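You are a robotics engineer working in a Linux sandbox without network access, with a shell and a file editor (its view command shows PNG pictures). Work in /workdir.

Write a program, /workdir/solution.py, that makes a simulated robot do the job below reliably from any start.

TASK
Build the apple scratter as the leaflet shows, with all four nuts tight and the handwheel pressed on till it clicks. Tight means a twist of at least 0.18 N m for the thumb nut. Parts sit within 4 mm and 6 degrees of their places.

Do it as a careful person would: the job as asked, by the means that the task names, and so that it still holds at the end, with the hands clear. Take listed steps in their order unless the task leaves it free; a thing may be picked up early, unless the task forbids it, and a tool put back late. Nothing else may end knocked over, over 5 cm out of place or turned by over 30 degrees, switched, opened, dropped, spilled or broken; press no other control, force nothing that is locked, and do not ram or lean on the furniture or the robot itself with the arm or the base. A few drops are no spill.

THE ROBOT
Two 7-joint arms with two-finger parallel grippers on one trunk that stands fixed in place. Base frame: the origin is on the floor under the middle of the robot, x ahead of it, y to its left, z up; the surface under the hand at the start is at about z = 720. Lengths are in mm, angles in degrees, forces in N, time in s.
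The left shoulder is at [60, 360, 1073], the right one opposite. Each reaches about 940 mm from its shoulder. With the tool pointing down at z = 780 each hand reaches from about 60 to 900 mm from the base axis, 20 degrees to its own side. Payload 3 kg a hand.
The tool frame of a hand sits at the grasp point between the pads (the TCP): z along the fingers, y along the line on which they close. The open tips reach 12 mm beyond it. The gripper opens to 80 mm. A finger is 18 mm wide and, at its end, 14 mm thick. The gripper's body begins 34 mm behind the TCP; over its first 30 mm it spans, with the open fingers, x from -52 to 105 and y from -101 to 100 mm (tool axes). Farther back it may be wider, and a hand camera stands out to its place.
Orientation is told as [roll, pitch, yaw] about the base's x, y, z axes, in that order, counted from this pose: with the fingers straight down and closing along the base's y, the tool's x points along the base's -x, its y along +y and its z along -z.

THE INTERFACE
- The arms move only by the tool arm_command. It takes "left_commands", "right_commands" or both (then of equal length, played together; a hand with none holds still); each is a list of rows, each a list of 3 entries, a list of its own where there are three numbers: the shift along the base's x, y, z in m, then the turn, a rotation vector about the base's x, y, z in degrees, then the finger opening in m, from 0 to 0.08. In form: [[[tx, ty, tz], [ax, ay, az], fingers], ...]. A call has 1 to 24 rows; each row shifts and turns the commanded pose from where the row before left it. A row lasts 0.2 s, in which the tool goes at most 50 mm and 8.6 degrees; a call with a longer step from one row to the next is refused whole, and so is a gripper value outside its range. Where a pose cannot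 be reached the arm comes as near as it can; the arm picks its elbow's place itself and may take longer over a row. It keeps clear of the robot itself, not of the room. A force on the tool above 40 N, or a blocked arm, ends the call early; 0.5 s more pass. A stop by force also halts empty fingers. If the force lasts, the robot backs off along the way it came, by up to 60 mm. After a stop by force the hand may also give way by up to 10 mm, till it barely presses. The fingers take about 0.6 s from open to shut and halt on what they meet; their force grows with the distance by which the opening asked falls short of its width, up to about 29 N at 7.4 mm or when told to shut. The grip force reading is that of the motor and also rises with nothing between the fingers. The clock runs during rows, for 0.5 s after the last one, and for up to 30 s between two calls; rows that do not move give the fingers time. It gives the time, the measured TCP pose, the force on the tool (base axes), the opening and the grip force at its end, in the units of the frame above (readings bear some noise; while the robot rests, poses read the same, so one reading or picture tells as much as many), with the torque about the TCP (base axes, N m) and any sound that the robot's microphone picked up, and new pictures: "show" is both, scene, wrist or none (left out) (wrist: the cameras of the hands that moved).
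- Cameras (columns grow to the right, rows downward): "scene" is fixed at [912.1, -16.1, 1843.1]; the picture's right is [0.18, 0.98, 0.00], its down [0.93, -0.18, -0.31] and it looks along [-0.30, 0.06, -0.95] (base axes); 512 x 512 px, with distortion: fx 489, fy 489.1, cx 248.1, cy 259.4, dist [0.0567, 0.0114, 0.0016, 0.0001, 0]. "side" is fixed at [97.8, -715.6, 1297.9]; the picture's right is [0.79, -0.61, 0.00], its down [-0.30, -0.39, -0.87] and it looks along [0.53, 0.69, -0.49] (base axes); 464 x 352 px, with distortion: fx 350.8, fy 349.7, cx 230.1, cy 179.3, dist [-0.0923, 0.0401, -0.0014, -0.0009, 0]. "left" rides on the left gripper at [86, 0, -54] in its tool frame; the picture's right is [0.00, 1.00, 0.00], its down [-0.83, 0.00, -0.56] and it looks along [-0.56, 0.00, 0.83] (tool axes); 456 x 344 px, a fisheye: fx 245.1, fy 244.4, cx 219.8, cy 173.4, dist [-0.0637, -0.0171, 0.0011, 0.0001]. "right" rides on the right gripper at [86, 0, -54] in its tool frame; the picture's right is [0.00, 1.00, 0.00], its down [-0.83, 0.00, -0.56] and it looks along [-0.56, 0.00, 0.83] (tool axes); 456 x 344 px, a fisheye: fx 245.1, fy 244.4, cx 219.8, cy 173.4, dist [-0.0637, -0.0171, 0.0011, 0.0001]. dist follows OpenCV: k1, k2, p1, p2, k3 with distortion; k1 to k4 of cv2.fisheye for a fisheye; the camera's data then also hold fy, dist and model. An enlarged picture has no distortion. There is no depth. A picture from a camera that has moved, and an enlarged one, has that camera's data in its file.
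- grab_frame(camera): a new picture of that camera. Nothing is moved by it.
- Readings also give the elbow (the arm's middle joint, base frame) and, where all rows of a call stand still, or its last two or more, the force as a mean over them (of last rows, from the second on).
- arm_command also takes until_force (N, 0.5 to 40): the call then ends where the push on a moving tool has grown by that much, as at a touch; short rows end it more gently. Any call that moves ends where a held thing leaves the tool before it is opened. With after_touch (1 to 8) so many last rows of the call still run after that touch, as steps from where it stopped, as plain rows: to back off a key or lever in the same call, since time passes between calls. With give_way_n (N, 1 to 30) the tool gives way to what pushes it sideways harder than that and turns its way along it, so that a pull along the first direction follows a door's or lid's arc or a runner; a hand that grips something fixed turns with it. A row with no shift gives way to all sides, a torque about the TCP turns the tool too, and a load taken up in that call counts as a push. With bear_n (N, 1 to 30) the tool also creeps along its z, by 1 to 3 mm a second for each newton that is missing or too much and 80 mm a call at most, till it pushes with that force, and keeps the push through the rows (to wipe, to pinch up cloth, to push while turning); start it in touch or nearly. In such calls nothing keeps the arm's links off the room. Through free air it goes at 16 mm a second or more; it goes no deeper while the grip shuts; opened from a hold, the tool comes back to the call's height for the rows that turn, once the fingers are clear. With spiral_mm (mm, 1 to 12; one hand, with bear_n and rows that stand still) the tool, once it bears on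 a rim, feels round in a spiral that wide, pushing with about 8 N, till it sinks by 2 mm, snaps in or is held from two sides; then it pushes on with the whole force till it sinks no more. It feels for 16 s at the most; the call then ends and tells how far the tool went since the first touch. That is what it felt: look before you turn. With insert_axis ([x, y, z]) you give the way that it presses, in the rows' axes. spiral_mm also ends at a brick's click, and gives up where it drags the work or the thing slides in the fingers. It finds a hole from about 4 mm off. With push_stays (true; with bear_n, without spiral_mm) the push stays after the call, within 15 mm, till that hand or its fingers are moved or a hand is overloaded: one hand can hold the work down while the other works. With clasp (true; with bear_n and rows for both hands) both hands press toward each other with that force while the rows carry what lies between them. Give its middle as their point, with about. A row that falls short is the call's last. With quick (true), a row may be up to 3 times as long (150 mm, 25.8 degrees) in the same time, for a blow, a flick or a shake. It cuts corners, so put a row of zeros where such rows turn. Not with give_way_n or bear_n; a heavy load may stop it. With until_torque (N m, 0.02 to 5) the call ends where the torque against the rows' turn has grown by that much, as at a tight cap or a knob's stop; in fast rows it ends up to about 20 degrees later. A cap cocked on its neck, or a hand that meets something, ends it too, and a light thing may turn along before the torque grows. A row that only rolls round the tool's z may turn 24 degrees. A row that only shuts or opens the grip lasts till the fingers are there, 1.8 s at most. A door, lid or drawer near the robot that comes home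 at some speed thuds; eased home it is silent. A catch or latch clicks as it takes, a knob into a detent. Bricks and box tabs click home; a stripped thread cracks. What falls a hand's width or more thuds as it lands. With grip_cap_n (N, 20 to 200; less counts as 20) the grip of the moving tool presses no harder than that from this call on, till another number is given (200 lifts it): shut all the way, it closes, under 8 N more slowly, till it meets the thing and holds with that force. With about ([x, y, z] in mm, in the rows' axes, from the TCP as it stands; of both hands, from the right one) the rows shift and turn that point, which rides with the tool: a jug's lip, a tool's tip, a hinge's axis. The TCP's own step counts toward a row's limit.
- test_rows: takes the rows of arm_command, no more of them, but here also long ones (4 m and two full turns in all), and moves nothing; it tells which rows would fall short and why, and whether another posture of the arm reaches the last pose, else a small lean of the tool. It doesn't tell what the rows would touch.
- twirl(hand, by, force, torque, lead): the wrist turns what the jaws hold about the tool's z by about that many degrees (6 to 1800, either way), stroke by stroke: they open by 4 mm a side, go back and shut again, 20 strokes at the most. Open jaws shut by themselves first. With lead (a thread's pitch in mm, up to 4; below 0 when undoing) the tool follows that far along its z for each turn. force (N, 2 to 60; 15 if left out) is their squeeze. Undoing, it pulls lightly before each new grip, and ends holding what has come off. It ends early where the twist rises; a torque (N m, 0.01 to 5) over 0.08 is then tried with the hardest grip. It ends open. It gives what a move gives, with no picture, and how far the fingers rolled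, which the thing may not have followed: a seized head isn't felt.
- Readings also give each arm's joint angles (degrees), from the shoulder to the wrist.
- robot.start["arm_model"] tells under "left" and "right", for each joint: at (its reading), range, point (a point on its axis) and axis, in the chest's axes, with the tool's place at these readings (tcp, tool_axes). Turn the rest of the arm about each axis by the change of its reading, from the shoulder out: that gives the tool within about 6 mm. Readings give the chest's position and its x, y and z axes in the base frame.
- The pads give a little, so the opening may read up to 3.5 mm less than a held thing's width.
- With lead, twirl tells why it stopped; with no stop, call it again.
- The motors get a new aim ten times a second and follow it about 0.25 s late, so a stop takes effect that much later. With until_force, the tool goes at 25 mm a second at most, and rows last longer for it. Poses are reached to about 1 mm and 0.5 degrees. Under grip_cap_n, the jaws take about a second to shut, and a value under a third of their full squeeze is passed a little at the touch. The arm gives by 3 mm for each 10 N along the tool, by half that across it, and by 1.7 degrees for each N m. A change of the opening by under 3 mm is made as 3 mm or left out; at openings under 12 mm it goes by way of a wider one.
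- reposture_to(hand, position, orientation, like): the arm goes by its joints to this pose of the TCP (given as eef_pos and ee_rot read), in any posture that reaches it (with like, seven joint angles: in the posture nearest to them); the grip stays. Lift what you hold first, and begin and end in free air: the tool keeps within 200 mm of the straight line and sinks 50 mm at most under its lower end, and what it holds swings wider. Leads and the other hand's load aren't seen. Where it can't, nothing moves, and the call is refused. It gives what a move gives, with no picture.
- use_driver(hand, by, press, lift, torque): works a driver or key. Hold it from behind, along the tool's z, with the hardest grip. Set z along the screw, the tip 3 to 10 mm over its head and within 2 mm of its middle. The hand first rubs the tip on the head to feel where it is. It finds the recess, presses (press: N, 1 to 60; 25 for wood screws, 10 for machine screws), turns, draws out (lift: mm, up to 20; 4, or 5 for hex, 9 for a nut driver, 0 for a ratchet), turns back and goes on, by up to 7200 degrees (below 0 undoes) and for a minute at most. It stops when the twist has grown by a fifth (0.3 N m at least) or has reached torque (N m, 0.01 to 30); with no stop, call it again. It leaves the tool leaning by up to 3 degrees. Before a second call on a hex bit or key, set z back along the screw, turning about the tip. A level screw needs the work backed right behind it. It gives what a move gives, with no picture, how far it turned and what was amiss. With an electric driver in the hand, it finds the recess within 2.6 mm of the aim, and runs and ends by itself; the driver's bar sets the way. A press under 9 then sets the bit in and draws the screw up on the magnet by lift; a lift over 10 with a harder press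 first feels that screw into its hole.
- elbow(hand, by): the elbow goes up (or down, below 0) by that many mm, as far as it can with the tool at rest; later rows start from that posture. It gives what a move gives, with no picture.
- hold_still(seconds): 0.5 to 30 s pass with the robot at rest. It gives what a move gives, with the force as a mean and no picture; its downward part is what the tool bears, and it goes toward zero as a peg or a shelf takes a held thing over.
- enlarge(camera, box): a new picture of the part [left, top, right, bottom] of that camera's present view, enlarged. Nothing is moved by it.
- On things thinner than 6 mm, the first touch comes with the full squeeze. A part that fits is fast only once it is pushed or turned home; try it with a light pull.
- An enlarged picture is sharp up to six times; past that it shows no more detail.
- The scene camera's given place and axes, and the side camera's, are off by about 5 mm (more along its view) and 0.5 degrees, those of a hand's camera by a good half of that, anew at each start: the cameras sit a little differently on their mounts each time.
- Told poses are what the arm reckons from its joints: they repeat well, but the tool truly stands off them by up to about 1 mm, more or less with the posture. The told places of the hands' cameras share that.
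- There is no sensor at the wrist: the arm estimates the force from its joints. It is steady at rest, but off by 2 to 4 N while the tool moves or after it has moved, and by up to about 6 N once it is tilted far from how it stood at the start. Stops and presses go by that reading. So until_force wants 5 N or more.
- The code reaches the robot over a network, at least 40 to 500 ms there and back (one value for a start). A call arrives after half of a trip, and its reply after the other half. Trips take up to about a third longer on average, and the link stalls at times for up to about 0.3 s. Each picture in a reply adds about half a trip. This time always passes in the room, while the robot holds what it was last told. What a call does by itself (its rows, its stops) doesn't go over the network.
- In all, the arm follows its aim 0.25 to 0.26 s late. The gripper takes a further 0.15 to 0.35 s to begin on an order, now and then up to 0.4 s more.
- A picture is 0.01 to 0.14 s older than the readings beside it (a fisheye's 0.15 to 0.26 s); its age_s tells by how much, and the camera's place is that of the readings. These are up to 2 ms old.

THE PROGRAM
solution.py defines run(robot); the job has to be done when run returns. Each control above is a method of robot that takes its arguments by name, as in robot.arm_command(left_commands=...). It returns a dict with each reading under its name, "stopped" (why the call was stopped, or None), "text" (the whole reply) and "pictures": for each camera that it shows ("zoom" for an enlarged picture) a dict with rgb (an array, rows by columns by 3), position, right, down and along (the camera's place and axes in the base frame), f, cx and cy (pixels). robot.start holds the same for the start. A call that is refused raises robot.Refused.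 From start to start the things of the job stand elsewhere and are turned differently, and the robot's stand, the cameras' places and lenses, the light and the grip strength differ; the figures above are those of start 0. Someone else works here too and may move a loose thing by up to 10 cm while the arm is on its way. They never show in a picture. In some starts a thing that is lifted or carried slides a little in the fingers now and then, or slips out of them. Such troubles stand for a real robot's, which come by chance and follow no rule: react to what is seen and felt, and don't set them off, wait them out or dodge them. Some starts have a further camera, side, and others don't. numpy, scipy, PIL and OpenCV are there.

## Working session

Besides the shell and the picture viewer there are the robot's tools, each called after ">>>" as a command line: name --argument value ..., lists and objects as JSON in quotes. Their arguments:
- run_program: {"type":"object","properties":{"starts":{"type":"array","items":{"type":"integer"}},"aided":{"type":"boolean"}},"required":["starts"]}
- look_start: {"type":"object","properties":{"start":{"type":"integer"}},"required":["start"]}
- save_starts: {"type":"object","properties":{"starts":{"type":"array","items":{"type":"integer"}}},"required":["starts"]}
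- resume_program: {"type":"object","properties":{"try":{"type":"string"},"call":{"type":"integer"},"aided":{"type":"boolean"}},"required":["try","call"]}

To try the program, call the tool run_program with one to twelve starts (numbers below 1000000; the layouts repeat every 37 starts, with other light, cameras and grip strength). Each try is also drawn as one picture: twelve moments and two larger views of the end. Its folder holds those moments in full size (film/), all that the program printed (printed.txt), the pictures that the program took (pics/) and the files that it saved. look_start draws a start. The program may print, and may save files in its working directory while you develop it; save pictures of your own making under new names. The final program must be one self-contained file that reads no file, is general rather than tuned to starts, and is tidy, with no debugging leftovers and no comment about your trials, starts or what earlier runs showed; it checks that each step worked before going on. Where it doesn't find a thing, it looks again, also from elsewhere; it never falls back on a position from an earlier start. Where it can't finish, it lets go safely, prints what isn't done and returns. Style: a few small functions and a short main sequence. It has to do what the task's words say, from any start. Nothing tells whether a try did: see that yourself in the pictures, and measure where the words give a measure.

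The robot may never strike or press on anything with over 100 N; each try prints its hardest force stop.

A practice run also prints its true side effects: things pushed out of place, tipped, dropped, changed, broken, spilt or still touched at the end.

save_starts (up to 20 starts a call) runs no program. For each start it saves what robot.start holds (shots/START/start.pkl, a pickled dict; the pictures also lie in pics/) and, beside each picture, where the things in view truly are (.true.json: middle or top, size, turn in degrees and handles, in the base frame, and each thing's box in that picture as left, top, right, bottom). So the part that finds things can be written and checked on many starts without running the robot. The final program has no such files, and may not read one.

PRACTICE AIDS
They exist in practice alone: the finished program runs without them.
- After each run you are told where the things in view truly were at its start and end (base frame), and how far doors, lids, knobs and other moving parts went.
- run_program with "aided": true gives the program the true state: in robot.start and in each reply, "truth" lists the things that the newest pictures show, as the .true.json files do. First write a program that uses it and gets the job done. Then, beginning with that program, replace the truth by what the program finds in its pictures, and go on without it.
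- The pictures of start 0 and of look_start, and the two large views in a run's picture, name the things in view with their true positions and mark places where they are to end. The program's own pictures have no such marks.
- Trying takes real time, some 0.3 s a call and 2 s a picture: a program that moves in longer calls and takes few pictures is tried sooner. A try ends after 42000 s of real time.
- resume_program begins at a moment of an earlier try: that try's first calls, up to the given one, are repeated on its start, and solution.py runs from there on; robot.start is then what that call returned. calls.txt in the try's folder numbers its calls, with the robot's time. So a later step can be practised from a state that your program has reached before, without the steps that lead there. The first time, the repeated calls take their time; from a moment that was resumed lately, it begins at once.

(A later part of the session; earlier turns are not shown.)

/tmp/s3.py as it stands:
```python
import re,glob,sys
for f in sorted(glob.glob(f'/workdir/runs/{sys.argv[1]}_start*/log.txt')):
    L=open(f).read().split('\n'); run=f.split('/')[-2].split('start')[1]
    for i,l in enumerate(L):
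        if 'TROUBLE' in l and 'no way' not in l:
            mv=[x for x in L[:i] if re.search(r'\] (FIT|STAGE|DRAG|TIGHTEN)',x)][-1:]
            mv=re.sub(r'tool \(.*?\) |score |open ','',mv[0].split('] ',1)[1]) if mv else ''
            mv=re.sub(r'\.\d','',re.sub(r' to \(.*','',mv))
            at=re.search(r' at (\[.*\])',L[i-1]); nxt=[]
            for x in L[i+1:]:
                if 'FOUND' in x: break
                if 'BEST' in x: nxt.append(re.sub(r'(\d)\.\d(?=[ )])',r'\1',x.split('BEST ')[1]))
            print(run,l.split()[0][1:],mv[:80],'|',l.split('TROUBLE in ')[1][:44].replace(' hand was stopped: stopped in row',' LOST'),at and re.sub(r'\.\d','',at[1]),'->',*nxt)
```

View /tmp/v.png

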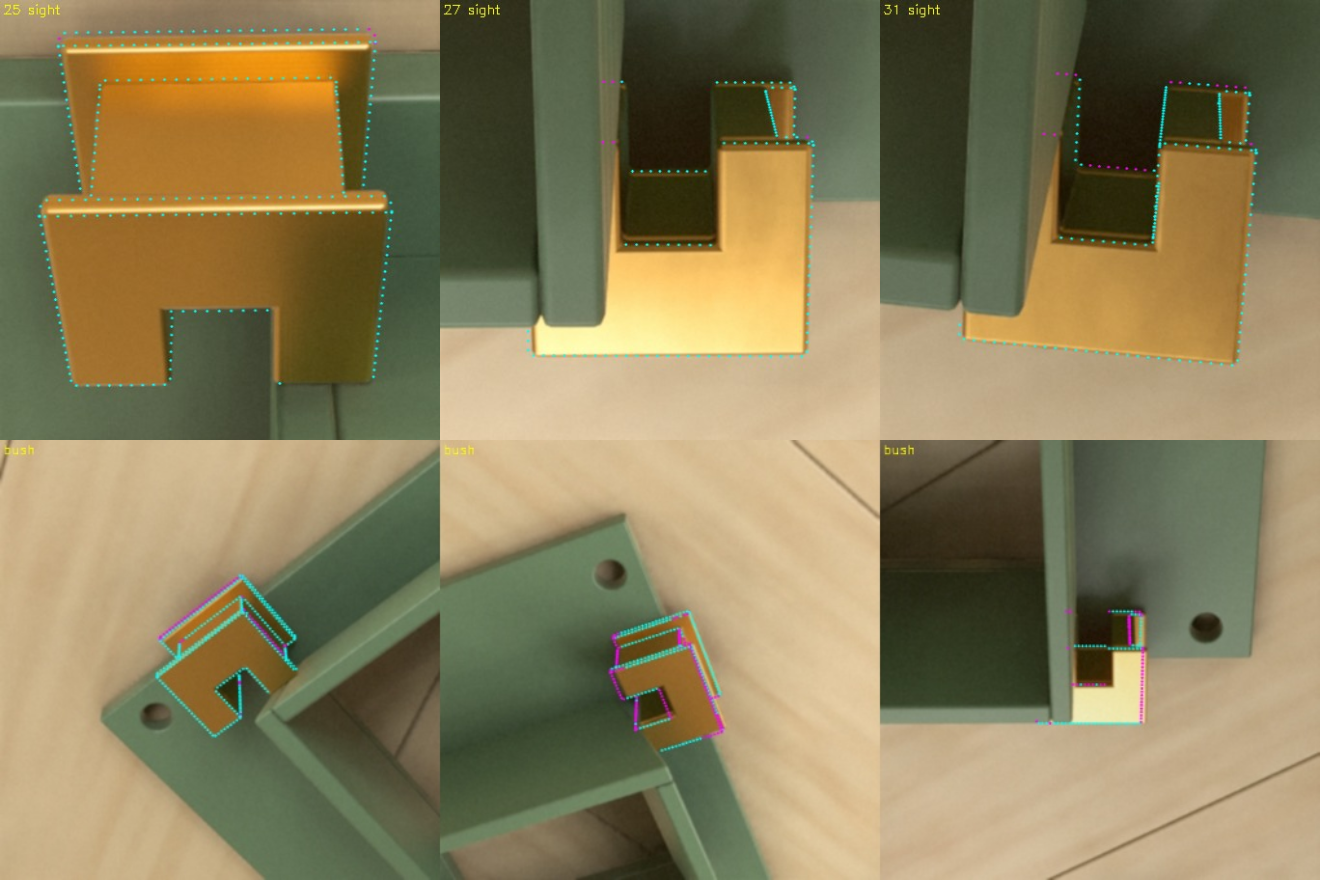

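```bash
cd /workdir; cat dev/h_look.py dev/h_route.py; sed -n 99,135p dev/c_parts.py
```

```text
# ---------------------------------------------------------------- looking round

TOPS = dict(cheek=120, rail=142, hopper=150)


def withdraw(arm, height=1010):
    """Backs the hand out the way it came, then lifts it above everything."""
    if arm.way[2] < 1:
        arm.go(pose(*70 * arm.way) @ arm.tool, pace=15)
    arm.way = EZ
    if arm.tool[2, 3] < height:
        arm.must_go(arm.over(arm.tool, height), within=25, pace=30, rest=0)


def park(arm):
    """Takes the hand out of the way; by its joints, where the arm is too cramped to go straight."""
    if arm.off(arm.parking) > 10:
        try:
            withdraw(arm)
            arm.opening = 80
            arm.must_go(arm.parking, within=10, pace=48)
        except Trouble:
            arm.swing(arm.parking)
        arm.straighten()


def alone(arms, arm):
    """Gets the other arm out of this one's way."""
    park(arms[arms[0] is arm])
    withdraw(arm, 0)
    return arm


def views_from(arm, stations):
    withdraw(arm)
    arm.opening, views = 80, []
    for station in stations:
        arm.must_go(arm.over(station @ DOWN, 0), within=40, pace=48, rest=3)
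        views.append(arm.look())
        arm.straighten()
    return views


def tour(arms, attempt):
    """Pictures of the whole bench; each attempt looks from other places."""
    yaw, ahead = ((0, 0), (-150, 20), (-70, 50), (70, 50))[attempt % 4]
    return [view for arm in arms for view in views_from(alone(arms, arm), [
        pose(x + ahead, arm.side * y, 1080, yaw=arm.side * yaw) for x, y in ((360, 430), (640, 430), (640, 110), (360, 110))])]


def calibrate(arms, base):
    """Both cameras look down on the base from four sides, which tells how they sit on their mounts."""
    views = [view for arm in arms[::-1] for view in views_from(alone(arms, arm), [
        pose(*base[:2, 3], 1010, yaw=arm.side * yaw) for yaw in (80, 0, -80, -160)])]
    item = single('base', base, (3, 3, 0, 0, 0, 3))
    refine(views, [item], (), [arm.mount_error for arm in arms], rounds=(5, 4, 3, 2, 1.5, 1, 0.7))
    return item.where, views


def by_name_plate(arm, base):
    """The base's pose, turned so that the bright name plate lies at -y."""
    for turned in sorted((base, base @ pose(yaw=180)), key=lambda where: abs(carry(where, (0, -190, 0))[0] - 470)):
        views_from(arm, [turned @ pose(0, -190, 290, yaw=90)])
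        view = arm.look(carry(turned, [(-82, -105, 0), (82, -105, 20)]))
        middle, ends = (view.sample(carry(turned, np.stack(np.meshgrid(x, -105, np.arange(7, 16)), -1)[0]))[..., 1].mean()
                        for x in (np.arange(-36, 37), np.r_[-78:-52, 53:79]))
        if middle + 6 > 1.3 * (ends + 6):
            return turned
        if middle + 6 < 1.15 * (ends + 6):
            return turned @ pose(yaw=180)
    raise Trouble('the name plate was not made out')


def add_loose(bench, part):
    """Notes a part, and the stand that it is in."""
    bench.loose.append(part)
    in_stand = part.kind in STANDS and abs(part.pose[2, 3] - TABLE - LOOKS[part.kind].rest[2, 3]) < 3 and tilt(part.pose) < 3
    if in_stand and not any(other.kind == STANDS[part.kind] and np.linalg.norm((other.pose - part.pose)[:3, 3]) < 15
                            for other in bench.fixed):
        bench.fixed.append(Part(STANDS[part.kind], part.pose))


def first_survey(arms):
    for attempt in range(4):
        views = tour(arms, attempt)
        for base in find('base', 1, views, []):
            where, close = calibrate(arms, base.pose)
            bench = Bench(by_name_plate(arms[0], where))
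            bench.fixed = find('leaflet', 1, views + close, bench.things())
            for kind in LOOKS:
                for part in find(kind, STEPS.count(kind), views + close, bench.things()) if kind in STEPS else ():
                    add_loose(bench, part)
            if bench.missing():
                survey(arms, bench, attempt + 1)
            return bench
    raise Trouble('the base was not found')


def guesses(bench, kind, views):
    """Where such a part may be: in its seat, or where the colours suggest it in any rest; best first."""
    over = (np.abs(carry(inv(bench.base), on_bench(BENCH, 0))[..., :2]) < (85, 108)).all(-1)
    supports = {0: table_top(views)}
    for top, kinds in ((7, ('hopper', 'dish', 'wheel')), (20, ('base', *STANDS.values()))):
        for part in [part for part in bench.things() if part.kind in kinds and part.pose[2, 3] < TABLE + 45]:
            supports[top] = supports.get(top, False) | (relief(cloud([part]), 24, 0) > 0)
    supports.update({TOPS[other]: over for other, _ in bench.built if other in TOPS})
    upright = LOOKS[kind]
    found = [Guess(0.4, bench.base @ seat @ inv(upright.rest), upright._replace(turns=[0]))
             for seat in bench.free_seats(kind) if kind == STEPS[len(bench.built)] != 'wheel']
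    for look, (top, region) in itertools.product(all_looks(kind), supports.items()):
        found += itertools.islice(candidates(kind, look, views, bench.things(), top, region), 1 if top else 6)
    return sorted(found, key=lambda guess: bench.doubt(guess.place[:2, 3]) - guess.score)


def close_views(arms, kind, place):
    """Enlarged pictures of the place from three sides."""
    arm, size = alone(arms, arms[int(place[1] < 0)]), SHAPES[kind].size + 15
    box, views = place + list(itertools.product((-size, size), (-size, size), (0, size))), []
    for yaw in (70, -40, -150):
        station = pose(*place[:2], 1010, yaw=arm.side * yaw) @ pose(x=-80)
        station[1, 3] = np.clip(station[1, 3], 120 - SIDEWAYS, SIDEWAYS - 120)
        wide, = views_from(arm, [station])
        views.append(arm.look(box))
        views[-1].shares = colour_shares(views[-1], wide)
    return views


def judged(views, kind, item, others):
    """The fit with its match taken in each view apart, as the views disagree a little, and cut where the colour is wrong."""
    apart, shares = [single(kind, item.where, (2, 2, 0.3, 0, 0, 0)) for _ in views], [[0]]
    for view, copy in zip(views, apart):
        search([view], copy, others, np.array([3, 3, 0, 0, 0, 0]))
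        refine([view], [copy], others)
        skin = carry(copy.where, SHAPES[kind].skin)
        seen = view.clear(skin + unit(view.pose[:3, 3] - skin), others + copy.bodies)
        shares.append(view.sample(skin[None], view.shares[LOOKS[kind].colour])[0][seen])
    item.match = sum(copy.match * copy.seen for copy in apart) / max(0.6, sum(copy.seen for copy in apart))
    item.match *= min(1, np.concatenate(shares).mean() / 0.4)
    return item


def best_fit(bench, kind, guesses, views):
    """The fit that lies best on the edges: in one of the part's rests, unless another way of lying is clearly better."""
    others, middle = bench.bodies(), carry(guesses[0].place @ guesses[0].look.rest, SHAPES[kind].centre)
    items = [judged(views, kind, fit_turned(views, kind, guess, others, 8 * (guess.place[2, 3] > TABLE)), others)
             for guess in guesses]
    best = max(item.match for item in items)
    for item in fit_tumbled(views, kind, middle, others) if best < 0.72 else ():
        if judged(views, kind, item, others).match > max(best, SURE) + 0.07:
            items.append(item)
    return max(items, key=lambda item: item.match)


def note(bench, part):
    """Takes a part that was found for built if it sits in its seat, else for loose."""
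    for seat, turn in itertools.product(bench.free_seats(part.kind), SYMMETRIES[part.kind]):
        step = as_step(inv(bench.base @ seat) @ part.pose @ turn)
        nut = part.kind == 'nut'
        if part.kind == STEPS[len(bench.built)] and (np.abs(step) < (3, 3, 8.5 if nut else 3, 4, 4, 8 if nut else 4)).all():
            bench.built.append((part.kind, seat))
            bench.thread = max(0, step[2] - 1) if nut else None
            return
    add_loose(bench, part)


def recover(arms, bench, kind, views):
    """Looks closely at the likeliest places of a missing part, till it is made out."""
    left = guesses(bench, kind, views)
    for _ in range(3 if left else 0):
        place = left[0].place[:3, 3]
        near = [np.linalg.norm(guess.place[:2, 3] - place[:2]) < 15 + 0.6 * SHAPES[kind].size for guess in left]
        item = best_fit(bench, kind, list(itertools.compress(left, near)), close_views(arms, kind, place))
        left = [guess for guess, used in zip(left, near) if not used]
        part = Part(kind, nearest_rest(kind, item.where))
        ousted = [other for other in bench.things() if overlap(part, other)]
        if item.match > SURE + 0.2 * bool(ousted) and all(
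                other in bench.loose and LOOKS[other.kind].colour != LOOKS[kind].colour for other in ousted):
            bench.loose, bench.in_vain = [other for other in bench.loose if other not in ousted], []
            return note(bench, part)
        bench.in_vain.append(place[:2])
        if not left:
            return


def survey(arms, bench, attempt):
    """Looks the bench over anew, and from elsewhere too while something is missing."""
    views = []
    for more in range(2):
        views += tour(arms, attempt + more)
        scratter = bench.scratter(FLAT)
        search(views, scratter, [], np.array([12, 12, 0, 0, 0, 4]), 1.5)
        refine(views, [scratter], rounds=(2, 1))
        bench.stand(scratter.pose)
        for kind in bench.missing():
            recover(arms, bench, kind, views)
        if not bench.missing():
            return


# ---------------------------------------------------------------- ways across the bench

def cells(points):
    return tuple(((points[:, :2] - BENCH[0, 0]) / CELL).round().astype(int).clip(0, np.array(BENCH.shape[:2]) - 1).T)


def relief(points, reach, floor):
    """For each place of the bench, the height of the highest point within reach of it."""
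    heights = np.full(BENCH.shape[:2], floor, np.float32)
    np.maximum.at(heights, cells(points), points[:, 2])
    return cv2.dilate(heights, cv2.getStructuringElement(cv2.MORPH_ELLIPSE, (2 * round(reach / CELL) + 1,) * 2))


class Router:
    """Finds ways on which a load stays low, and over bare table where it can, so that a slip does little harm."""

    def __init__(self, arm, bench):
        points, load = cloud(bench.things()), arm.load
        self.arm, self.pace = arm, 20 if load else 40
        self.near, self.far = (relief(points, reach, TABLE + (0 if load else 100)) for reach in (24, 80))
        self.load = thinned(carry(load.grip, load.shape.skin)) if load else np.zeros((1, 3))
        self.bulk = np.vstack([self.load] + [thinned(carry(at, shape.skin)) for shape, at in gripper(80)])

    def least_height(self, tool):
        """The height of the tool at which the load, the hand and the arm pass over everything."""
        bulk = carry(tool, self.bulk)
        axes = np.vstack([np.linspace(a, b, 4) for a, b, _ in limbs(tool, self.arm.posture(tool))])
        return tool[2, 3] + max((self.near[cells(bulk)] + 24 - bulk[:, 2]).max(), (self.far[cells(axes)] + 75 - axes[:, 2]).max())

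    def route(self, start, goal, via=None, upright=False):
        """The risk of the way by that place, and its poses. Joints that would have to race count as a risk too."""
        line = self.arm.path(start, goal, self.pace, via, upright)
        poses = [start] + [self.arm.over(tool, 0) for tool in line[:-1]] + [goal]
        heights = maximum_filter1d([self.least_height(tool) for tool in poses], 3, mode='nearest')
        if not self.arm.load:
            heights = np.maximum(heights, np.linspace(start[2, 3], goal[2, 3], len(poses)))
        heights = grey_closing(np.r_[start[2, 3], heights, goal[2, 3]], 7, mode='nearest')
        heights[1], heights[-2] = heights[:2].max(), heights[-2:].max()
        poses = [raised(tool, height - tool[2, 3]) for tool, height in zip(poses, heights[1:])]
        loads = [carry(tool, self.load) for tool in poses]
        risks = [40 + load[:, 2].min() - TABLE + 4 * min(120, self.near[cells(load)].max() - TABLE) for load in loads]
        risks = np.add(risks, [2 * tilt(tool @ self.arm.load.grip) if self.arm.load else 0 for tool in poses])
        steps = np.abs(np.diff(heights)) / self.pace
        joints = np.array([self.arm.posture(tool).joints for tool in poses])
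        racing = (np.abs(np.diff(joints, axis=0)).max(1) - 15).clip(0).sum()
        return risks @ (1 + (steps[:-1] + steps[1:]) / 2) + 200 * racing, poses

    def best(self, start, goal):
        a, b = start[:2, 3], goal[:2, 3]
        leaning = max(start[2, 2], goal[2, 2]) > -0.9
        vias = [via for via in VIAS if (self.arm.load or leaning) and self.arm.side * via[1] > -200
                and np.linalg.norm(via - self.arm.shoulder[:2]) < 780
                and np.linalg.norm(via - a) + np.linalg.norm(via - b) < np.linalg.norm(a - b) + 260]
        routes = (self.route(start, goal, via, upright) for via in [None] + vias for upright in {False, leaning})
        return min(routes, key=lambda option: option[0])[1]


VIAS = np.array(list(itertools.product(range(330, 800, 65), range(-520, 521, 65))), float)


def travel(arm, bench, goal):
    """Takes the hand to the goal, which it comes down to from above."""
    router = Router(arm, bench)
    poses = router.best(arm.tool, goal)
    for first in range(0, len(poses), 12):
        arm.must_go(*poses[first:first + 12], within=60, pace=router.pace, rest=0)
        arm.straighten()
    arm.must_go(poses[-1], goal, pace=router.pace, rest=3)
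def lowered(shape, where):
    """The pose shifted so that the shape rests on the level zero, with its middle over the origin."""
    return pose(*-carry(where, shape.centre)[:2], -carry(where, shape.corners)[:, 2].min()) @ where


def lying(kind, *angles):
    return lowered(SHAPES[kind], pose(0, 0, 0, *angles))


def settled(shape, where):
    """The pose in which the shape comes to rest when it is let go a little tilted."""
    up = max([*where[:3, :3].T, *-where[:3, :3].T], key=lambda axis: axis[2])
    level = nudge(np.r_[0, 0, 0, unit(cross(up, EZ)) * np.degrees(np.arccos(min(1, up[2])))]) @ where
    return pose(*carry(where, shape.centre)[:2], carry(where, shape.corners)[:, 2].min()) @ lowered(shape, level)


def hand_shapes(grow):
    """A finger, from its pad outward, and the gripper's body with the camera; grown by so much all round."""
    finger = Shape().box((-9 - grow, 9 + grow), (-grow, 13.5 + grow), (-10, 12 + grow / 3), edges=False)
    finger.solid([(x, y, z) for x in (-11 - grow, 11 + grow)
                  for z, inner, outer in ((-10, 8, 14), (-26, 9, 25), (-36, 9, 25))
                  for y in (inner - grow, outer + grow)], edges=False)
    body = Shape().solid([(side * (x + grow), y, z) for side in (1, -1) for y in (-101, 101)
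                          for x, z in ((18, -34.5 + grow), (24, -60), (31, -135))], edges=False)
    if not grow:
        body.box((-55, 0), (-16, 16), (-135, -48), edges=False).box((0, 80), (-7, 7), (-135, -75), edges=False)
        body.box((73, 110), (-13, 13), (-135, -50), edges=False)
    return finger.done(), body.done()


HAND, HAND_OUTLINE = hand_shapes(0), hand_shapes(3)


@functools.lru_cache(64)
def gripper(gap, shapes=HAND):
    finger, body = shapes
    return [(finger, pose(y=gap / 2)), (finger, pose(y=-gap / 2, yaw=180)), (body, np.eye(4))]
```

```bash
cd /workdir; cat /tmp/g1.py /tmp/d8.py /tmp/mc.py; python3 /tmp/s3.py 030 | cut -c1-230
```

```text
exec(open('/workdir/dev/dv.py').read()); exec(open('/workdir/dev/xtruth.py').read())
def views_of(f):
    out=[]
    for v in pickle.load(open(f,'rb')):
        m=Item([],v['mount'],np.zeros(6)); w=View(v['picture'],m,80); w.rgb=np.float32(v['picture']['rgb']); w.shares={k:np.float32(s)/255 for k,s in v['shares'].items()} if v.get('shares') else None; out.append(w)
    return out
def state(f):
    st=pickle.load(open(f,'rb')); b=Bench(st['base'],st['built'],[Part(*p) for p in st['loose']],[Part(*p) for p in st['fixed']]); return b
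def last(run,what,n=10**9):
    return max((f for f in glob.glob(f'/workdir/runs/{run}/{what}_*.pkl') if int(f[:-4].split('_')[-1])<=n),key=lambda f:int(f[:-4].split('_')[-1]))
if sys.argv[0].endswith('g1.py'):
  for run,kind in (('022_start57','dish'),('022_start37','wheel'),('022_start40','nut')):
    b=state(last(run,'state')); v=views_of(last(run,'views'))
    if kind=='nut': print([p.pose[:2,3].round() for p in b.loose if p.kind=='nut']); b.loose=[p for p in b.loose if p.kind!='nut' or p.pose[0,3]<750]
    else: b.loose=[p for p in b.loose if p.kind!=kind]
    t=time.time(); G=guesses(b,kind,v); print(run,kind,len(v),f'{time.time()-t:.0f}s',' '.join(f'{g.score:.2f}({g.place[0,3]:.0f},{g.place[1,3]:.0f},{g.place[2,3]-TABLE:.0f},{tilt(g.look.rest):.0f})' for g in G[:8]))
    if G:
        near=[g for g in G if np.linalg.norm(g.place[:2,3]-G[0].place[:2,3])<15+.6*SHAPES[kind].size]; t=time.time()
        vv=sorted(v,key=lambda w:-trust(w,G[0].place[None,:3,3])[0])[:4]
        r=best_fit(b,kind,near,vv); print('   ',show(r.where),show(inv(b.base)@r.where),'%.2f/%.2f'%(r.match,r.seen),f'{time.time()-t:.0f}s')
def pics_of(run):
    calls=[int(l.split()[0]) for l in open(f'/workdir/runs/{run}/calls.txt') if 'grab_frame' in l or 'enlarge' in l]
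    files=sorted((f for f in glob.glob(f'/workdir/runs/{run}/pics/*.png') if not f.split('/')[-1].startswith('000_')),key=lambda f:int(f.split('/')[-1].split('_')[0]))
    assert len(calls)==len(files),(len(calls),len(files))
    return dict(zip(calls,files))
def view_at(f,mount,shift,gap):
    p=load(f); p['position']=p['position']-shift; return View(p,mount,gap)
exec(open('/tmp/p6.py').read()); exec(open('/tmp/g1.py').read())
import warnings; warnings.simplefilter('ignore')
CASES=(('028_start3','cheek',9999),('028_start6','cheek',9999),('028_start20','nut',161),('028_start20','nut',9999),('028_start13','nut',228),('028_start11','wheel',1490),('028_start11','wheel',9999),('028_start18','board',9999),('028_start4','cheek',502),('028_start8','board',687),('028_start18','cheek',1242))
def odd(b,kind): return max((p for p in b.loose if p.kind==kind),key=lambda p:tilt(p.pose))
if sys.argv[0].endswith('d8.py'):
  for run,kind,n in CASES:
    b=state(last(run,'state',n)); p=odd(b,kind); t=time.time()
    print(run,len(b.built),kind,show(p.pose),'fit %.1f'%best_fitting(arms,b,[p]).score,'fetch %.1f'%best_fetching(arms,b,p).score,'drag %.1f'%best_drag(arms,b,p).score,'shifts',len(clear_shifts(arms,b,p)),'touches',len(touches(p)),[(q.kind,*map(int,q.pose[:2,3])) for q in b.things(p) if np.linalg.norm((q.pose-p.pose)[:2,3])<170][:7],'%.0fs'%(time.time()-t))
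exec(open('/tmp/p6.py').read())
import warnings; warnings.simplefilter('ignore')
def free(b,p):
    own=cloud([p])
    for o in b.things():
        if np.linalg.norm((o.pose-p.pose)[:2,3])<o.shape.size+p.shape.size+150:
            if o.shape.distance(carry(inv(o.pose),own)).min()<0.5 or p.shape.distance(carry(inv(p.pose),cloud([o]))).min()<0.5: return False
            if o.kind in('hopper','dish') and overlap(p,o): return False
    return True
def sample(seed):
    rng=np.random.default_rng(seed); lay=int(rng.integers(37)); M=[m for m in pickle.load(open(f'/tmp/moves{lay}.pkl','rb')) if m[3]]
    arm,kind,where,hold,tool,goal,seat,base,built,loose,fixed=M[rng.integers(len(M))]
    b=Bench(base,built,[Part(*p) for p in loose],[Part(*p) for p in fixed]); mover=rng.random()<0.3
    s=rng.random(); looks=all_looks(kind); look=looks[0] if mover or rng.random()<.6 else looks[rng.integers(len(looks))]
    if mover and kind in STANDS: return sample(seed+100000)
    rest=look.rest if look is not looks[0] else pose(z=28) if kind=='drum' else np.eye(4)
    for k in range(400):
        a=rng.uniform(0,6.28)
        xy=where[:2,3]+(rng.uniform(60,90)*np.array([np.cos(a),np.sin(a)]) if mover else s*(goal-where)[:2,3]+rng.normal(0,25+k/3,2))
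        p=Part(kind,nearest_rest(kind,pose(*xy,TABLE,yaw=heading(where)+rng.normal(0,8 if mover else 45))@rest))
        if xy[0]>300 and abs(xy[1])<620 and free(b,p): break
    else: return sample(seed+100000)
    b.loose.append(p); return lay,mover,b,p
def later_of(b,p):
    b=b.copy()
    while STEPS[len(b.built)]!=p.kind or sum(q.kind==p.kind for q in b.loose)>1:
        k=STEPS[len(b.built)]; b.loose.remove([q for q in b.loose if q.kind==k and q is not p][0]); b.built.append((k,b.free_seats(k)[0]))
    return b
def scores(b,p):
    out=[]; L=later_of(b,p)
    for f in (lambda:best_fitting(arms,L,[p]),lambda:best_fetching(arms,b,p),lambda:best_fetching(arms,L,p),lambda:best_drag(arms,b,p),lambda:best_drag(arms,L,p)):
        out.append(f().score)
        if out[-1]>0: break
    return out
if sys.argv[0].endswith('mc.py'):
  for seed in eval(sys.argv[1]):
    lay,mover,b,p=sample(seed); t=time.time(); sc=scores(b,p)
    print(seed,lay,'M' if mover else 'D',len(b.built),p.kind,'(%.0f %.0f %.0f|%.0f %.0f %.0f)'%(*p.pose[:3,3],*Rotation.from_matrix(p.pose[:3,:3]).as_euler('xyz',degrees=True)),'best %.1f'%max(sc),np.round(sc,0),'%.0fs'%(time.time()-t),flush=True)
112 159 STAGE nut left 6 from (847 239 719 | 0 -0 0) 38 l10 o0 c0 t0 | travel the left hand was stopped: stopped in [520, -168, 841] -> nut (541 -174 732 | 93 -90 0) m=0.64/1.83
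112 215 STAGE nut right 6 from (541 -174 732 | 93 -90 0) 38 l-27 o0 c0 t749999999999999 | travel the right hand was stopped: stopped i [362, -164, 777] -> nut (442 -192 742 | 180 0 -88) m=0.63/1.91
112 287 STAGE nut left 11 from (442 -192 742 | 180 0 -88) 38 l-27 o0 c0 t75 | lay_down the nut is not where it was None -> nut (346 222 729 | 61 -28 141) m=0.78/1.54
112 690 FIT rail right 4 from (627 -227 719 | 0 0 85) 32 l0 o0 c0 t0 | pick the fingers missed the rail None -> rail (660 -157 720 | 0 0 87) m=0.90/2.05
112 1094 FIT nut right 5 from (588 -292 719 | -0 -0 0) 38 l0 o0 c0 t0 | travel the right hand was stopped: stopped i [689, -13, 927] -> nut (703 -31 720 | -0 0 0) m=0.78/1.46
112 1167 FIT nut left 6 from (540 -220 720 | -0 -0 -0) 38 l0 o0 c0 t0 | travel the left hand was stopped: stopped in [639, -142, 897] -> nut (363 27 729 | -55 39 -42) m=0.81/1.54
112 1237 STAGE nut left 1 from (363 27 729 | -0 -63 -156) 38 l44 o-0 c0 t0 | lay_down the nut is not where it was None -> nut (509 -221 729 | 54 -39 113) m=0.78/1.55
113 95 STAGE bush right 7 from (491 -286 719 | 0 0 76) 44 l30 o0 c-8 t0 | lay_down the bush has turned in the fingers None ->
113 352 FIT bush right 3 from (418 -440 719 | -0 -0 -39) 38 l0 o0 c0 t0 | pick the fingers missed the bush None -> bush (440 -365 720 | -0 0 136) m=0.76/1.49
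115 176 FIT dish left 4 from (499 468 719 | -0 -0 122) 24 l0 o0 c0 t0 | travel the left hand was stopped: stopped in [412, 477, 769] -> dish (425 479 720 | -0 0 142) m=0.78/1.96
115 495 FIT board left 6 from (599 350 727 | -0 -0 0) 22 l0 o0 c0 t0 | pick the board has slid too far in the finge None ->
116 733 FIT nut right 7 from (617 -42 719 | -0 -0 -0) 38 l0 o0 c0 t0 | travel the right hand was stopped: stopped i [576, -52, 834] -> nut (611 -28 733 | 168 -90 0) m=0.71/1.20
116 936 DRAG nut right 6 from (611 -28 733 | 168 -90 0) | drag the nut is not where it was None -> nut (607 -35 733 | 164 -90 0) m=0.70/1.48
116 984 DRAG nut right 5 from (607 -35 733 | 164 -90 0) | drag the nut is not where it was None -> nut (640 -54 741 | 180 0 -154) m=0.65/1.88
116 1181 FIT wheel right 4 from (379 -19 720 | -0 -0 -45) 40 l0 o0 c0 t0 | travel the right hand was stopped: stopped i [584, -142, 946] -> wheel (605 -57 721 | -0 -0 -130) m=0.71/1.93
117 155 STAGE nut right 8 from (641 88 719 | 0 -0 -0) 38 l0 o0 c0 t0 | travel the right hand was stopped: stopped i [421, 99, 871] -> nut (418 99 720 | 0 -0 -0) m=0.83/1.43
117 264 FIT dish left 7 from (643 417 719 | 0 0 140) 24 l0 o0 c0 t0 | pick the hand does not get at the dish [691, 411, 762] -> dish (733 453 720 | 0 -0 141) m=0.81/2.03
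117 501 FIT bush right 3 from (443 -452 720 | -0 0 134) 38 l0 o0 c0 t0 | travel the right hand was stopped: stopped i [399, -129, 797] -> bush (397 -152 721 | -0 0 112) m=0.79/1.45
117 642 FIT board left 6 from (549 249 728 | -0 0 -0) 22 l0 o0 c0 t0 | travel the left hand was stopped: stopped in [575, 106, 899] -> board (546 130 720 | -0 0 -47) m=0.82/1.48
117 821 FIT rail left 4 from (339 -200 719 | -0 -0 -180) 32 l0 o0 c0 t0 | travel the left hand was stopped: stopped in [376, -92, 781] -> rail (359 -172 720 | -0 -0 12) m=0.78/1.58
118 347 FIT bush left 3 from (400 260 719 | -0 0 -134) 38 l0 o0 c0 t0 | travel the left hand was stopped: stopped in [617, 106, 886] -> bush (610 129 720 | -0 0 84) m=0.76/1.32
119 171 STAGE bush right 7 from (309 -293 719 | -0 0 16) 38 l40 o0 c0 t0 | travel the right hand was stopped: stopped i [388, -439, 916] -> bush (545 -417 743 | 149 -90 0) m=0.70/1.17
119 243 STAGE bush right 0 from (545 -417 743 | 149 -90 0) 44 l-20 o0 c0 t0 | pick the hand does not get at the bush [550, -422, 791] -> bush (545 -418 743 | 149 -90 0) m=0.70/1.16
119 288 STAGE bush right -0 from (545 -418 743 | 149 -90 0) 44 l20 o0 c0 t0 | pick the right hand falls short [552, -422, 792] -> bush (544 -418 743 | 151 -90 0) m=0.74/1.30
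119 343 STAGE bush right 0 from (544 -418 743 | 151 -90 0) 44 l-20 o-0 c-7 t0 | pick the hand does not get at the bush [551, -422, 788] -> bush (545 -418 743 | 151 -90 0) m=0.74/1.21
119 390 STAGE bush right -0 from (545 -418 743 | 151 -90 0) 44 l20 o-0 c8 t0 | pick the hand does not get at the bush [552, -423, 788] -> bush (546 -418 743 | 150 -90 0) m=0.75/1.31
119 440 STAGE bush right -4 from (546 -418 743 | 150 -90 0) 44 l-20 o-0 c-8 t0 | pick the hand does not get at the bush [551, -422, 788] -> bush (546 -418 743 | 151 -90 0) m=0.76/1.30
119 484 STAGE bush right -4 from (546 -418 743 | 151 -90 0) 44 l20 o-0 c8 t0 | pick the hand does not get at the bush [553, -423, 788] -> bush (546 -419 743 | 151 -90 0) m=0.75/1.28
119 538 FIT dish left 6 from (612 365 719 | -0 -0 30) 24 l0 o0 c0 t0 | travel the left hand was stopped: stopped in [634, 405, 855] -> dish (610 364 720 | 0 0 29) m=0.81/2.17
119 636 FIT cheek right 8 from (577 64 719 | 0 0 -79) 30 l0 o0 c0 t0 | pick the cheek has slid too far in the finge None ->
120 166 FIT cheek left 6 from (593 241 720 | 0 -0 -94) 30 l0 o0 c0 t0 | pick the left hand was stopped: stopped in r [613, 239, 833] -> cheek (592 242 720 | 0 0 -94) m=0.86/1.89
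120 313 FIT bush right 5 from (406 186 719 | -0 -0 93) 38 l0 o0 c0 t0 | travel the right hand was stopped: stopped i [456, 188, 928] -> bush (441 189 720 | 0 0 92) m=0.79/1.72
120 398 FIT bush left 5 from (625 -175 720 | 0 -0 51) 38 l0 o0 c0 t0 | travel the left hand was stopped: stopped in [609, -95, 799] -> bush (611 -104 721 | 0 -0 59) m=0.80/1.44
120 756 FIT hopper right 6 from (657 -366 720 | 0 0 88) 80 l0 o0 c0 t0 | travel the right hand was stopped: stopped i [610, -244, 794] -> hopper (625 -291 720 | -0 0 88) m=0.80/1.65
120 850 FIT nut left 9 from (804 172 719 | -0 -0 -0) 38 l0 o0 c0 t0 | travel the left hand was stopped: stopped in [655, -37, 929] -> nut (656 -60 720 | 0 -0 -0) m=0.80/1.45
120 899 FIT nut right 8 from (718 -124 719 | -0 -0 -0) 38 l0 o0 c0 t0 | travel the right hand was stopped: stopped i [697, -23, 858] -> nut (719 -268 742 | 180 0 -114) m=0.62/1.89
120 1312 FIT wheel right 5 from (418 -21 720 | 0 0 44) 40 l0 o0 c0 t0 | travel the right hand was stopped: stopped i [544, -104, 799] -> wheel (553 -49 722 | -0 -0 -43) m=0.74/1.89
121 96 STAGE nut right 10 from (714 -96 720 | -0 -0 -0) 38 l10 o0 c0 t0 | pick the fingers missed the nut None -> nut (789 -77 720 | -0 -0 -0) m=0.79/1.40
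123 345 FIT bush right 3 from (464 -400 719 | -0 -0 177) 38 l0 o0 c0 t0 | travel the right hand was stopped: stopped i [430, -268, 789] -> bush (440 -296 720 | -0 0 160) m=0.79/1.18
123 703 FIT nut right 9 from (792 -279 719 | -0 -0 -0) 38 l0 o0 c0 t0 | pick the nut is not where it was None -> nut (769 -325 720 | 0 0 0) m=0.80/1.44
123 926 TIGHTEN [ 60. -80.] [(45, -45), (45, -45)] | nut_height the nut is not on its rod None -> nut (524 -109 873 | -0 0 3) m=0.82/1.63
123 1012 FIT nut right 7 from (671 -269 719 | -0 -0 0) 38 l0 o0 c0 t0 | travel the right hand was stopped: stopped i [739, -67, 928] -> nut (682 26 868 | 0 -0 -176) m=0.01/1.49 nut (757 -90 720 | -0 -0 0) m=0.74/1.43
```

```bash
cd /workdir; awk -F'[][ ]' '$2>=895 && $2<=1100' runs/030_start123/log.txt | cut -c1-200 | grep -v "aim\|close_in" | head -70; cat dev/f_arm.py | sed -n 1,188p | grep -n -A16 "def over"
```

```text
[908 2114s]       arm_command in ['carry_out', 'insert'] STOP stopped in row 6 (left hand): the force on the tool changed by as much as was asked; the commanded pose now lies on the row's line, as far
[908 2114s]       off seat [-0.36  0.01  7.28 -0.16 -0.09 -0.16] F [2.5, 1.4, 2.8]
[909 2114s]    #165 feel gap 25.8 [-0.6   0.12 -0.07 -0.05  0.02  0.  ] m=0.91/0.33
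[909 2114s]       off seat [ 0.23  0.14  7.35 -0.11 -0.07 -0.16] F [2.5, 1.4, 2.8]
[911 2119s] TIGHTEN [ 60. -80.] [(45, -45), (45, -45)]
[913 2124s]    #166 nut_height [-0.79  0.28 -0.61 -0.02  0.07  0.1 ] m=0.68/0.09
[913 2124s]    #167 nut_height [-0.06 -0.05  0.06  0.   -0.    0.  ] m=0.84/0.48
[913 2124s]       height 7.21
[919 2155s]    #168 nut_height [ 0.1  -2.32 -0.45 -0.01  0.06 -0.14] m=0.67/0.09
[919 2155s]    #169 nut_height [ 0.14 -0.19  0.08  0.    0.   -0.  ] m=0.86/0.47
[919 2155s]       height 5.22
[926 2189s]    #170 nut_height [ 0.68 -0.38 -0.02 -0.01  0.03 -0.32] m=0.42/0.09
[926 2189s]    #171 nut_height [ 0.01 -0.    0.11 -0.    0.   -0.  ] m=0.32/0.52
[926 2189s] TROUBLE in nut_height the nut is not on its rod
[951 2233s]    #172 survey [0.03 0.15 0.5  0.   0.   0.05] m=0.64/1.08
[951 2233s] GUESSES nut 0.78(524,-111,150,90) 0.76(521,-111,150,180) 0.72(521,-111,150,67) 0.40(525,-110,150,0) 0.32(494,-36,120,180) 0.40(677,20,150,0) 0.29(494,-36,120,90)
[962 2256s] BEST nut (524.7 -109.3 873.3 | -0.0 0.0 3.6) m=0.82/1.63
[962 2256s] FOUND [] built 14 base (601.2 -44.8 720.3 | 0.0 0.0 -86.4) nut(672,-269,0) wheel(560,-258,-83) leaflet(901,2,-0) rack(600,211,-0) rack(600,250,-0) cradle(791,175,-90)
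[962 2256s] TIGHTEN [ 60. -80.] [(45, -45), (45, -45)]
[967 2277s]       drift 40 -> 2 z 986 [ 31.  -6.   2. 130.  -0.  55.  64.] [ 32.  -2.   0. 134.  -0.  47.  64.]
[971 2284s]    #173 nut_height [-1.26  0.17 -0.17 -0.02  0.06  0.01] m=0.69/0.09
[971 2284s]    #174 nut_height [-0.08  0.02  0.09  0.    0.    0.  ] m=0.83/0.49
[971 2284s]       height 3.05
[987 2380s]       twirl in ['build', 'tighten'] STOP the twist at the wrist rose to the torque asked for heard None F [2.4, -0.5, 0.9] T [0.12, 0.16, 0.26] at [524.6, -108.3, 893.8]
[989 2383s]    #175 nut_height [ 0.43 -0.96 -0.24 -0.02  0.06 -0.16] m=0.69/0.09
[989 2383s]    #176 nut_height [-0.1  -0.    0.01  0.   -0.    0.  ] m=0.85/0.49
[989 2383s]       height 0.51
[990 2385s] FIT nut right score 7.0 from (671.6 -269.0 719.9 | -0.0 -0.0 0.0) tool (671.6 -269.0 741.9 | -0.0 -0.0 30.0) open 38 l0 o0 c0 t0 to (676.7 20.6 869.9 | 0.0 0.0 -176.6)
[999 2403s]    #177 sight [-0.15  0.62 -0.02 -0.   -0.    0.  ] m=0.80/0.50
[1009 2423s]    #178 feel gap 26.6 [ 0.    0.35 -0.26 -0.   -0.2   0.  ] m=0.91/0.35
[1012 2433s]       arm_command in ['travel', 'must_go'] STOP stopped in row 5 (right hand): the held thing left the tool; the commanded pose is now the measured one heard thud F [1.4, -2.5, -1.2] T [0
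[1012 2433s] TROUBLE in travel the right hand was stopped: stopped in row 5 (right hand): the held thing left the tool; the commanded pose is now the measured one
[1037 2476s]    #179 survey [-0.53 -0.34  0.29  0.    0.   -0.07] m=0.65/1.08
[1037 2476s] GUESSES nut 0.40(676,20,150,0) 0.25(758,-90,0,90) 0.23(758,-93,0,67) 0.22(755,-90,0,0) 0.21(758,-84,0,180) 0.18(749,-102,0,180) 0.23(626,-123,20,180)
[1052 2509s] BEST nut (682.2 26.8 868.2 | 0.0 -0.0 -176.7) m=0.01/1.49
[1067 2544s] BEST nut (757.1 -90.6 720.7 | -0.0 -0.0 0.0) m=0.74/1.43
[1067 2544s] FOUND [] built 14 base (600.1 -45.0 720.2 | 0.0 0.0 -86.7) wheel(560,-258,-83) nut(757,-91,0) leaflet(901,2,-0) rack(600,211,-0) rack(600,250,-0) cradle(791,175,-90)
[1067 2544s] STAGE nut right score 10.2 from (757.1 -90.6 720.7 | -0.0 -0.0 0.0) tool (760.1 -95.8 744.0 | -0.0 -20.0 120.0) open 38 l-20 o0 c0 t0 to (380.0 -39.9 720.0 | 0.0 0.0 45.0)
[1070 2554s]    #180 sight [-0.75 -0.16 -0.07  0.    0.   -0.  ] m=0.89/0.55
[1076 2565s]    #181 feel gap 25.0 [ 0.41  0.7  -0.22 -0.01 -0.16 -0.03] m=0.89/0.37
[1082 2582s]    #182 feel gap 24.8 [ 0.33  0.02  2.57  0.01  0.47 -0.01] m=0.93/0.36
[1086 2592s]       arm_command in ['lay_down'] STOP stopped in row 9 (right hand): the force on the tool changed by as much as was asked; the commanded pose now lies on the row's line, as far along as
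[1089 2597s]    #183 sight [ 0.47  0.85 -0.03  0.   -0.    0.  ] m=0.87/0.54
[1089 2597s] FIT nut left score 5.5 from (380.5 -39.0 720.0 | 0.0 -0.0 45.0) tool (380.5 -39.0 742.0 | 0.0 0.0 -75.0) open 38 l0 o0 c0 t0 to (676.5 19.5 870.2 | 0.0 0.0 -146.7)
[1098 2617s]    #184 sight [-0.08 -1.54  0.02 -0.    0.    0.  ] m=0.87/0.51
73:    def over(self, tool, height):
74-        """The pose raised to at least that height, and shifted where the wrist would be too near or too far."""
75-        tool = raised(tool, max(0, height - tool[2, 3]))
76-        *out, up = self.posture(tool).wrist - self.shoulder
77-        radius = np.linalg.norm(out)
78-        return pose(*(np.clip(radius, 270, np.sqrt(712 ** 2 - up ** 2)) / radius - 1) * np.array(out)) @ tool
79-
80-    def straighten(self):
81-        """Brings the elbow back over the arm, as it drifts aside on the way. The hand swings, so a long way is gone aloft."""
82-        for _ in range(3):
83-            if abs(self.read('joint angles')[2]) < 8:
84-                return
85-            if np.abs(self.posture(self.tool).joints - self.read('joint angles')).max() > 36:
86-                self.must_go(self.over(self.tool, 1040), within=np.inf, pace=30, rest=0)
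87-            with contextlib.suppress(self.link.robot.Refused):
88-                self.swing(self.tool)
89-
```

```bash
cd /workdir; sed -n 1,54p dev/c_parts.py; sed -n 68,92p dev/c_parts.py; grep -n -A14 "def all_looks\|def nearest_rest\|^def cloud\|^def overlap\|^def thinned" dev/*.py | cut -d- -f3- | cut -c1-170; grep -n -B1 -A12 "^LOOKS" dev/e_find.py
```

```text
# ---------------------------------------------------------------- the parts (origin: middle of the underside)

RODS = [(x, y) for x in (60, -60) for y in (80, -80)]
ROD_TOP = 161.0


def base_shape():
    s = Shape(0.8, 4).box((-82, 82), (-105, 105), (2, 15))
    s.box((44, 82), (-105, 105), (15, 20), 'x').box((-44, 44), (64, 105), (15, 20), 'y')
    s.bevel, s.spacing = 1.0, 2.5
    for x, y in RODS:
        s.rod((x, y, 20), (x, y, ROD_TOP), 3.95)
    return s.done()


def dish_shape():
    s = Shape(1.0).box((-41, 41), (-61, 61), (0, 3), edges=False)
    s.box((40, 42.5), (-56, 56), (3, 30), 'x', edges=False).box((-36, 36), (60, 62.5), (3, 30), 'y', edges=False)
    for sign, (out, along, half, length) in itertools.product((1, -1), ((EX, EY, 42.5, 54), (EY, EX, 62.5, 34))):
        for inset, z, side, up in ((0, 30, 1, 1), (2.8, 30, -1, 1), (1.2, 0, 1, -1)):
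            middle = sign * (half - inset) * out + z * EZ
            line = s.along(middle - length * along, middle + length * along)
            s.marks.append(s.edge(line, along, up * EZ, side * sign * out, 1.0))
    return s.done()


def cheek_shape():
    s = Shape().box((-10, 10), (-95, 95), (0, 41.5)).box((-10, 10), (-33.5, 33.5), (41.5, 78.5))
    s.box((-10, 10), (13, 33.5), (78.5, 100), 'y').box((-5.5, 10), (33.5, 42.5), (41.5, 100), 'y')
    return s.box((-10, 10), (42.5, 95), (41.5, 100), 'y').holes([(0, 80), (0, -80)], 100, 4.5).done()


def bush_shape():
    s = Shape(0.8, 1.2).box((-10.5, 10.5), (-12.2, 12.2), (4.5, 14)).box((-10.5, 10.5), (5.5, 12.2), (14, 26), 'y')
    return s.box((10.5, 13), (-16, 16), (0, 14), 'x').box((10.5, 13), (5.5, 16), (14, 26), 'xy').done()


def board_shape():
    return Shape(0.6, 2.5).box((-53.5, 53.5), (-4, 4), (0, 59)).box((-48.5, 48.5), (-4, 4), (59, 80)).done()


def drum_shape():
    """The origin lies on the axle, in the middle of the barrel."""
    s = Shape(0.6, 2.5)
    for a, b, radius in ((-78, -46, 4.9), (-46, 46, 27), (46, 80.5, 4.9), (80.5, 89.5, 9), (89.5, 110, 4.9)):
        s.rod((a, 0, 0), (b, 0, 0), radius)
    return s.done()


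def rail_shape():
    return Shape(0.7).box((-10, 10), (-95, 95), (0, 22)).holes([(0, 80), (0, -80)], 22, 4.5).done()


def wheel_shape():
    s = Shape(1.5, 2).rod((0, 0, 0), (0, 0, 26.8), 13).rod((49.5, 0, 30), (49.5, 0, 51), 8)
    s.rows.clear()
    s.turned([(13, 0), (13, 26.8), (11.8, 28), (5.4, 28), (5.4, 0)])
    s.turned([(55, 0), (58, 3), (58, 9), (55, 12), (48, 12), (48, 0), (55, 0)])
    for a in range(0, 360, 72):
        s.solid(carry(pose(yaw=a), list(itertools.product((13, 47.5), (-3.7, 3.7), (2, 10)))))
    for a in range(0, 360, 24):
        s.solid([carry(pose(yaw=a + k), (r, 0, z)) for k in (0, 24) for r in (49.3, 55) for z in (0, 12)], edges=False)
    return s.done()


def leaflet_shape():
    """The leaning sheet and the room under it; the origin lies in the middle of its foot."""
    s = Shape(0.5, 8).box((0, 16), (-211, 211), (0, 4), edges=False)
    s.solid([(x, y, z) for y in (-211, 211) for x, z in ((0, 4), (160, 4), (160, 243))], edges=False)
    slope = unit(np.array([160.0, 0, 240]))
    face, (a, b) = np.cross(slope, EY), np.array([(0, -211, 4.5), (0, 211, 4.5)])
    s.marks.append(s.edge(s.along(a, b), EY, face, -slope, 0.5))
    s.marks += [s.edge(s.along(foot, foot + 270 * slope), slope, face, out, 0.5) for foot, out in ((a, -EY), (b, EY))]
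    return s.done()


SHAPES = dict(base=base_shape(), dish=dish_shape(), cheek=cheek_shape(), bush=bush_shape(), board=board_shape(),
dev/a_geo.py:75:def thinned(points, spacing=14):
    return points[np.unique((points / spacing).round(), axis=0, return_index=True)[1]]


DOWN = pose(pitch=180)
HALF_TURNS = [pose(), pose(yaw=180)]
ALL_ROUND = [pose(yaw=yaw) for yaw in range(0, 360, 15)]
MOUNT = pose(86.3, 0, -54.5, pitch=-34.23) @ pose(yaw=90)

dev/e_find.py:46:def cloud(parts):
    return np.vstack([carry(part.pose, part.shape.skin) for part in parts])


def on_bench(places, height):
    return np.dstack([places, np.full(places.shape[:2], TABLE + height)])


def colour_shares(view, wide):
    """For each colour, a picture of how likely each pixel is to have it; a wide view tells the table's colour."""
    ground = on_bench(BENCH[30:200:4, 60:-60:4], 0)
    table = np.median(wide.sample(ground)[wide.shows(ground)], axis=0)
    logs = np.log(view.rgb + 6) - np.log(table + 6)
    tones = logs @ np.float32([[1 / 3, 1, 0], [1 / 3, -1.5, 1], [1 / 3, 0.5, -1]])
    odds = {name: (1 + (((tones - np.float32(mean)) / np.float32(stray)) ** 2).sum(2) / 8) ** -5 / np.prod(stray)

dev/e_find.py:95:def all_looks(kind):
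    """How the part looks when upright, and in each of its other rests."""
    shape, upright = SHAPES[kind], LOOKS[kind]
    period, turns = (1, range(0, 360, 20)) if shape.size < 30 else (180, upright.turns if kind == 'drum' else [0, 180])
    rests = [pose(z=28)] if kind == 'drum' else [lying(kind, *angles) for angles in FALLEN.get(kind, ())]
    return [upright] + [Look(upright.colour, rest, 0.7 * carry(rest, shape.corners)[:, 2].max(), period, turns) for rest in rests]


def candidates(kind, look, views, known, support=0, region=True):
    """The places where the slice of such a part fits the colours, best first; the part may stand on a support."""
    shape, on_end = SHAPES[kind], look.level > 50 and tilt(look.rest) > 45
    seen = np.min([colour_map(views, look.colour, support + k * look.level, known) for k in (1, 0.3)[:1 + on_end]], axis=0)
    half = np.linalg.norm(carry(look.rest, shape.corners)[:, :2], axis=1).max() // CELL + 5
    line = np.arange(-half, half + 1) * CELL
    patch = np.stack(np.meshgrid(line, line, look.level, indexing='ij'), -1).reshape(-1, 3)

dev/e_find.py:125:def overlap(part, other):
    """Whether the part would lie within the other; it may lie in a stand, between rods or spokes, and on a ledge."""
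    core = part.shape.centre + 0.5 * (part.shape.corners - part.shape.centre)
    points = carry(inv(other.pose) @ part.pose, np.vstack([core, part.shape.centre]))
    if other.kind in ('base', 'wheel') or other.kind in ('hopper', 'dish') and cloud([part])[:, 2].min() > other.pose[2, 3] + 2:
        return (other.shape.distance(points) < 0).mean() > 0.15
    inside = (points @ other.shape.cover[:, :3].T + other.shape.cover[:, 3]).max(1) < 0
    return inside.mean() > 0.15 and STANDS.get(part.kind) != other.kind


def fit_turned(views, kind, guess, others, height=0):
    """Fits the part in each turn that the colours leave open, and returns the fit that lies best on the edges."""
    ranges = np.array([7, 7, height, 0, 0, min(8, 500 / SHAPES[kind].size) * (guess.look.period * len(guess.look.turns) > 1)])
    items = [single(kind, guess.place @ pose(yaw=turn) @ guess.look.rest, (3, 3, 0.3 + height / 3, 0, 0, 3))
             for turn in guess.look.turns]

dev/e_find.py:191:def nearest_rest(kind, where):
    """Of the poses in which the part is the same, the one that is nearest to one of its rests."""
    (axis, step), ups = SPINS.get(kind, (EZ, 180)), np.array([look.rest[2, :3] for look in all_looks(kind)])
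    return max((where @ nudge(np.r_[0, 0, 0, turn * axis]) for turn in range(0, 360, step)),
               key=lambda turned: round((ups @ turned[2, :3]).max(), 4))


def fit_tumbled(views, kind, middle, others):
    """Fits of a part that may lie or lean in any way."""
    rough, shape = within_colour(kind, middle, views, others), SHAPES[kind]
    for turn in look_alikes(kind):
        item = single(kind, rough @ turn, (5, 5, 5, 8, 8, 8))
        for reach in (20, 12, 6):
            search(views, item, others, reach * np.repeat([1, min(2, 50 / shape.size)], 3), reach / 5)
        item.guess = item.pose
14-Look = collections.namedtuple('Look', 'colour rest level period turns')
15:LOOKS = dict(base=Look('walnut', pose(), 14, 180, [0]), leaflet=Look('white', pose(), 3, 1, [0]),
16-             hopper=Look('green', pose(), 7, 180, [0]), cheek=Look('oak', pose(), 98, 180, [0, 180]),
17-             dish=Look('white', pose(), 2, 180, [0]), board=Look('lime', pose(z=8), 86, 180, [0]),
18-             drum=Look('beech', pose(z=38), 44, 180, [*range(-36, 37, 9), *range(144, 217, 9)]),
19-             rail=Look('green', pose(), 20, 180, [0]), wheel=Look('red', pose(), 7, 72, range(0, 360, 72)),
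20-             bush=Look('bronze', pose(), 12, 1, range(0, 180, 15)), nut=Look('black', pose(), 20, 1, [0]))
21-# The turns of the other poses in which a part may come to rest.
22-FALLEN = dict(cheek=[(-90, -90), (-90, 90), (90,), (-90,)], board=[(0,), (90,), (0, 90)],
23-              rail=[(-90, -90), (90,)], bush=[(0, -90), (90, 0, -90), (180, 0, -90)], nut=[(0, -90), (0, -67), (0, 180)])
24-# The axis and the step of the turns that leave a part as it is, where these are not half turns.
25-SPINS = dict(nut=(EZ, 3), drum=(EX, 3), cheek=(EZ, 360), wheel=(EZ, 360))
26-CELL = 3.0
27-BENCH = np.stack(np.meshgrid(np.arange(200, 1120, CELL), np.arange(-720, 720, CELL), indexing='ij'), -1)
```

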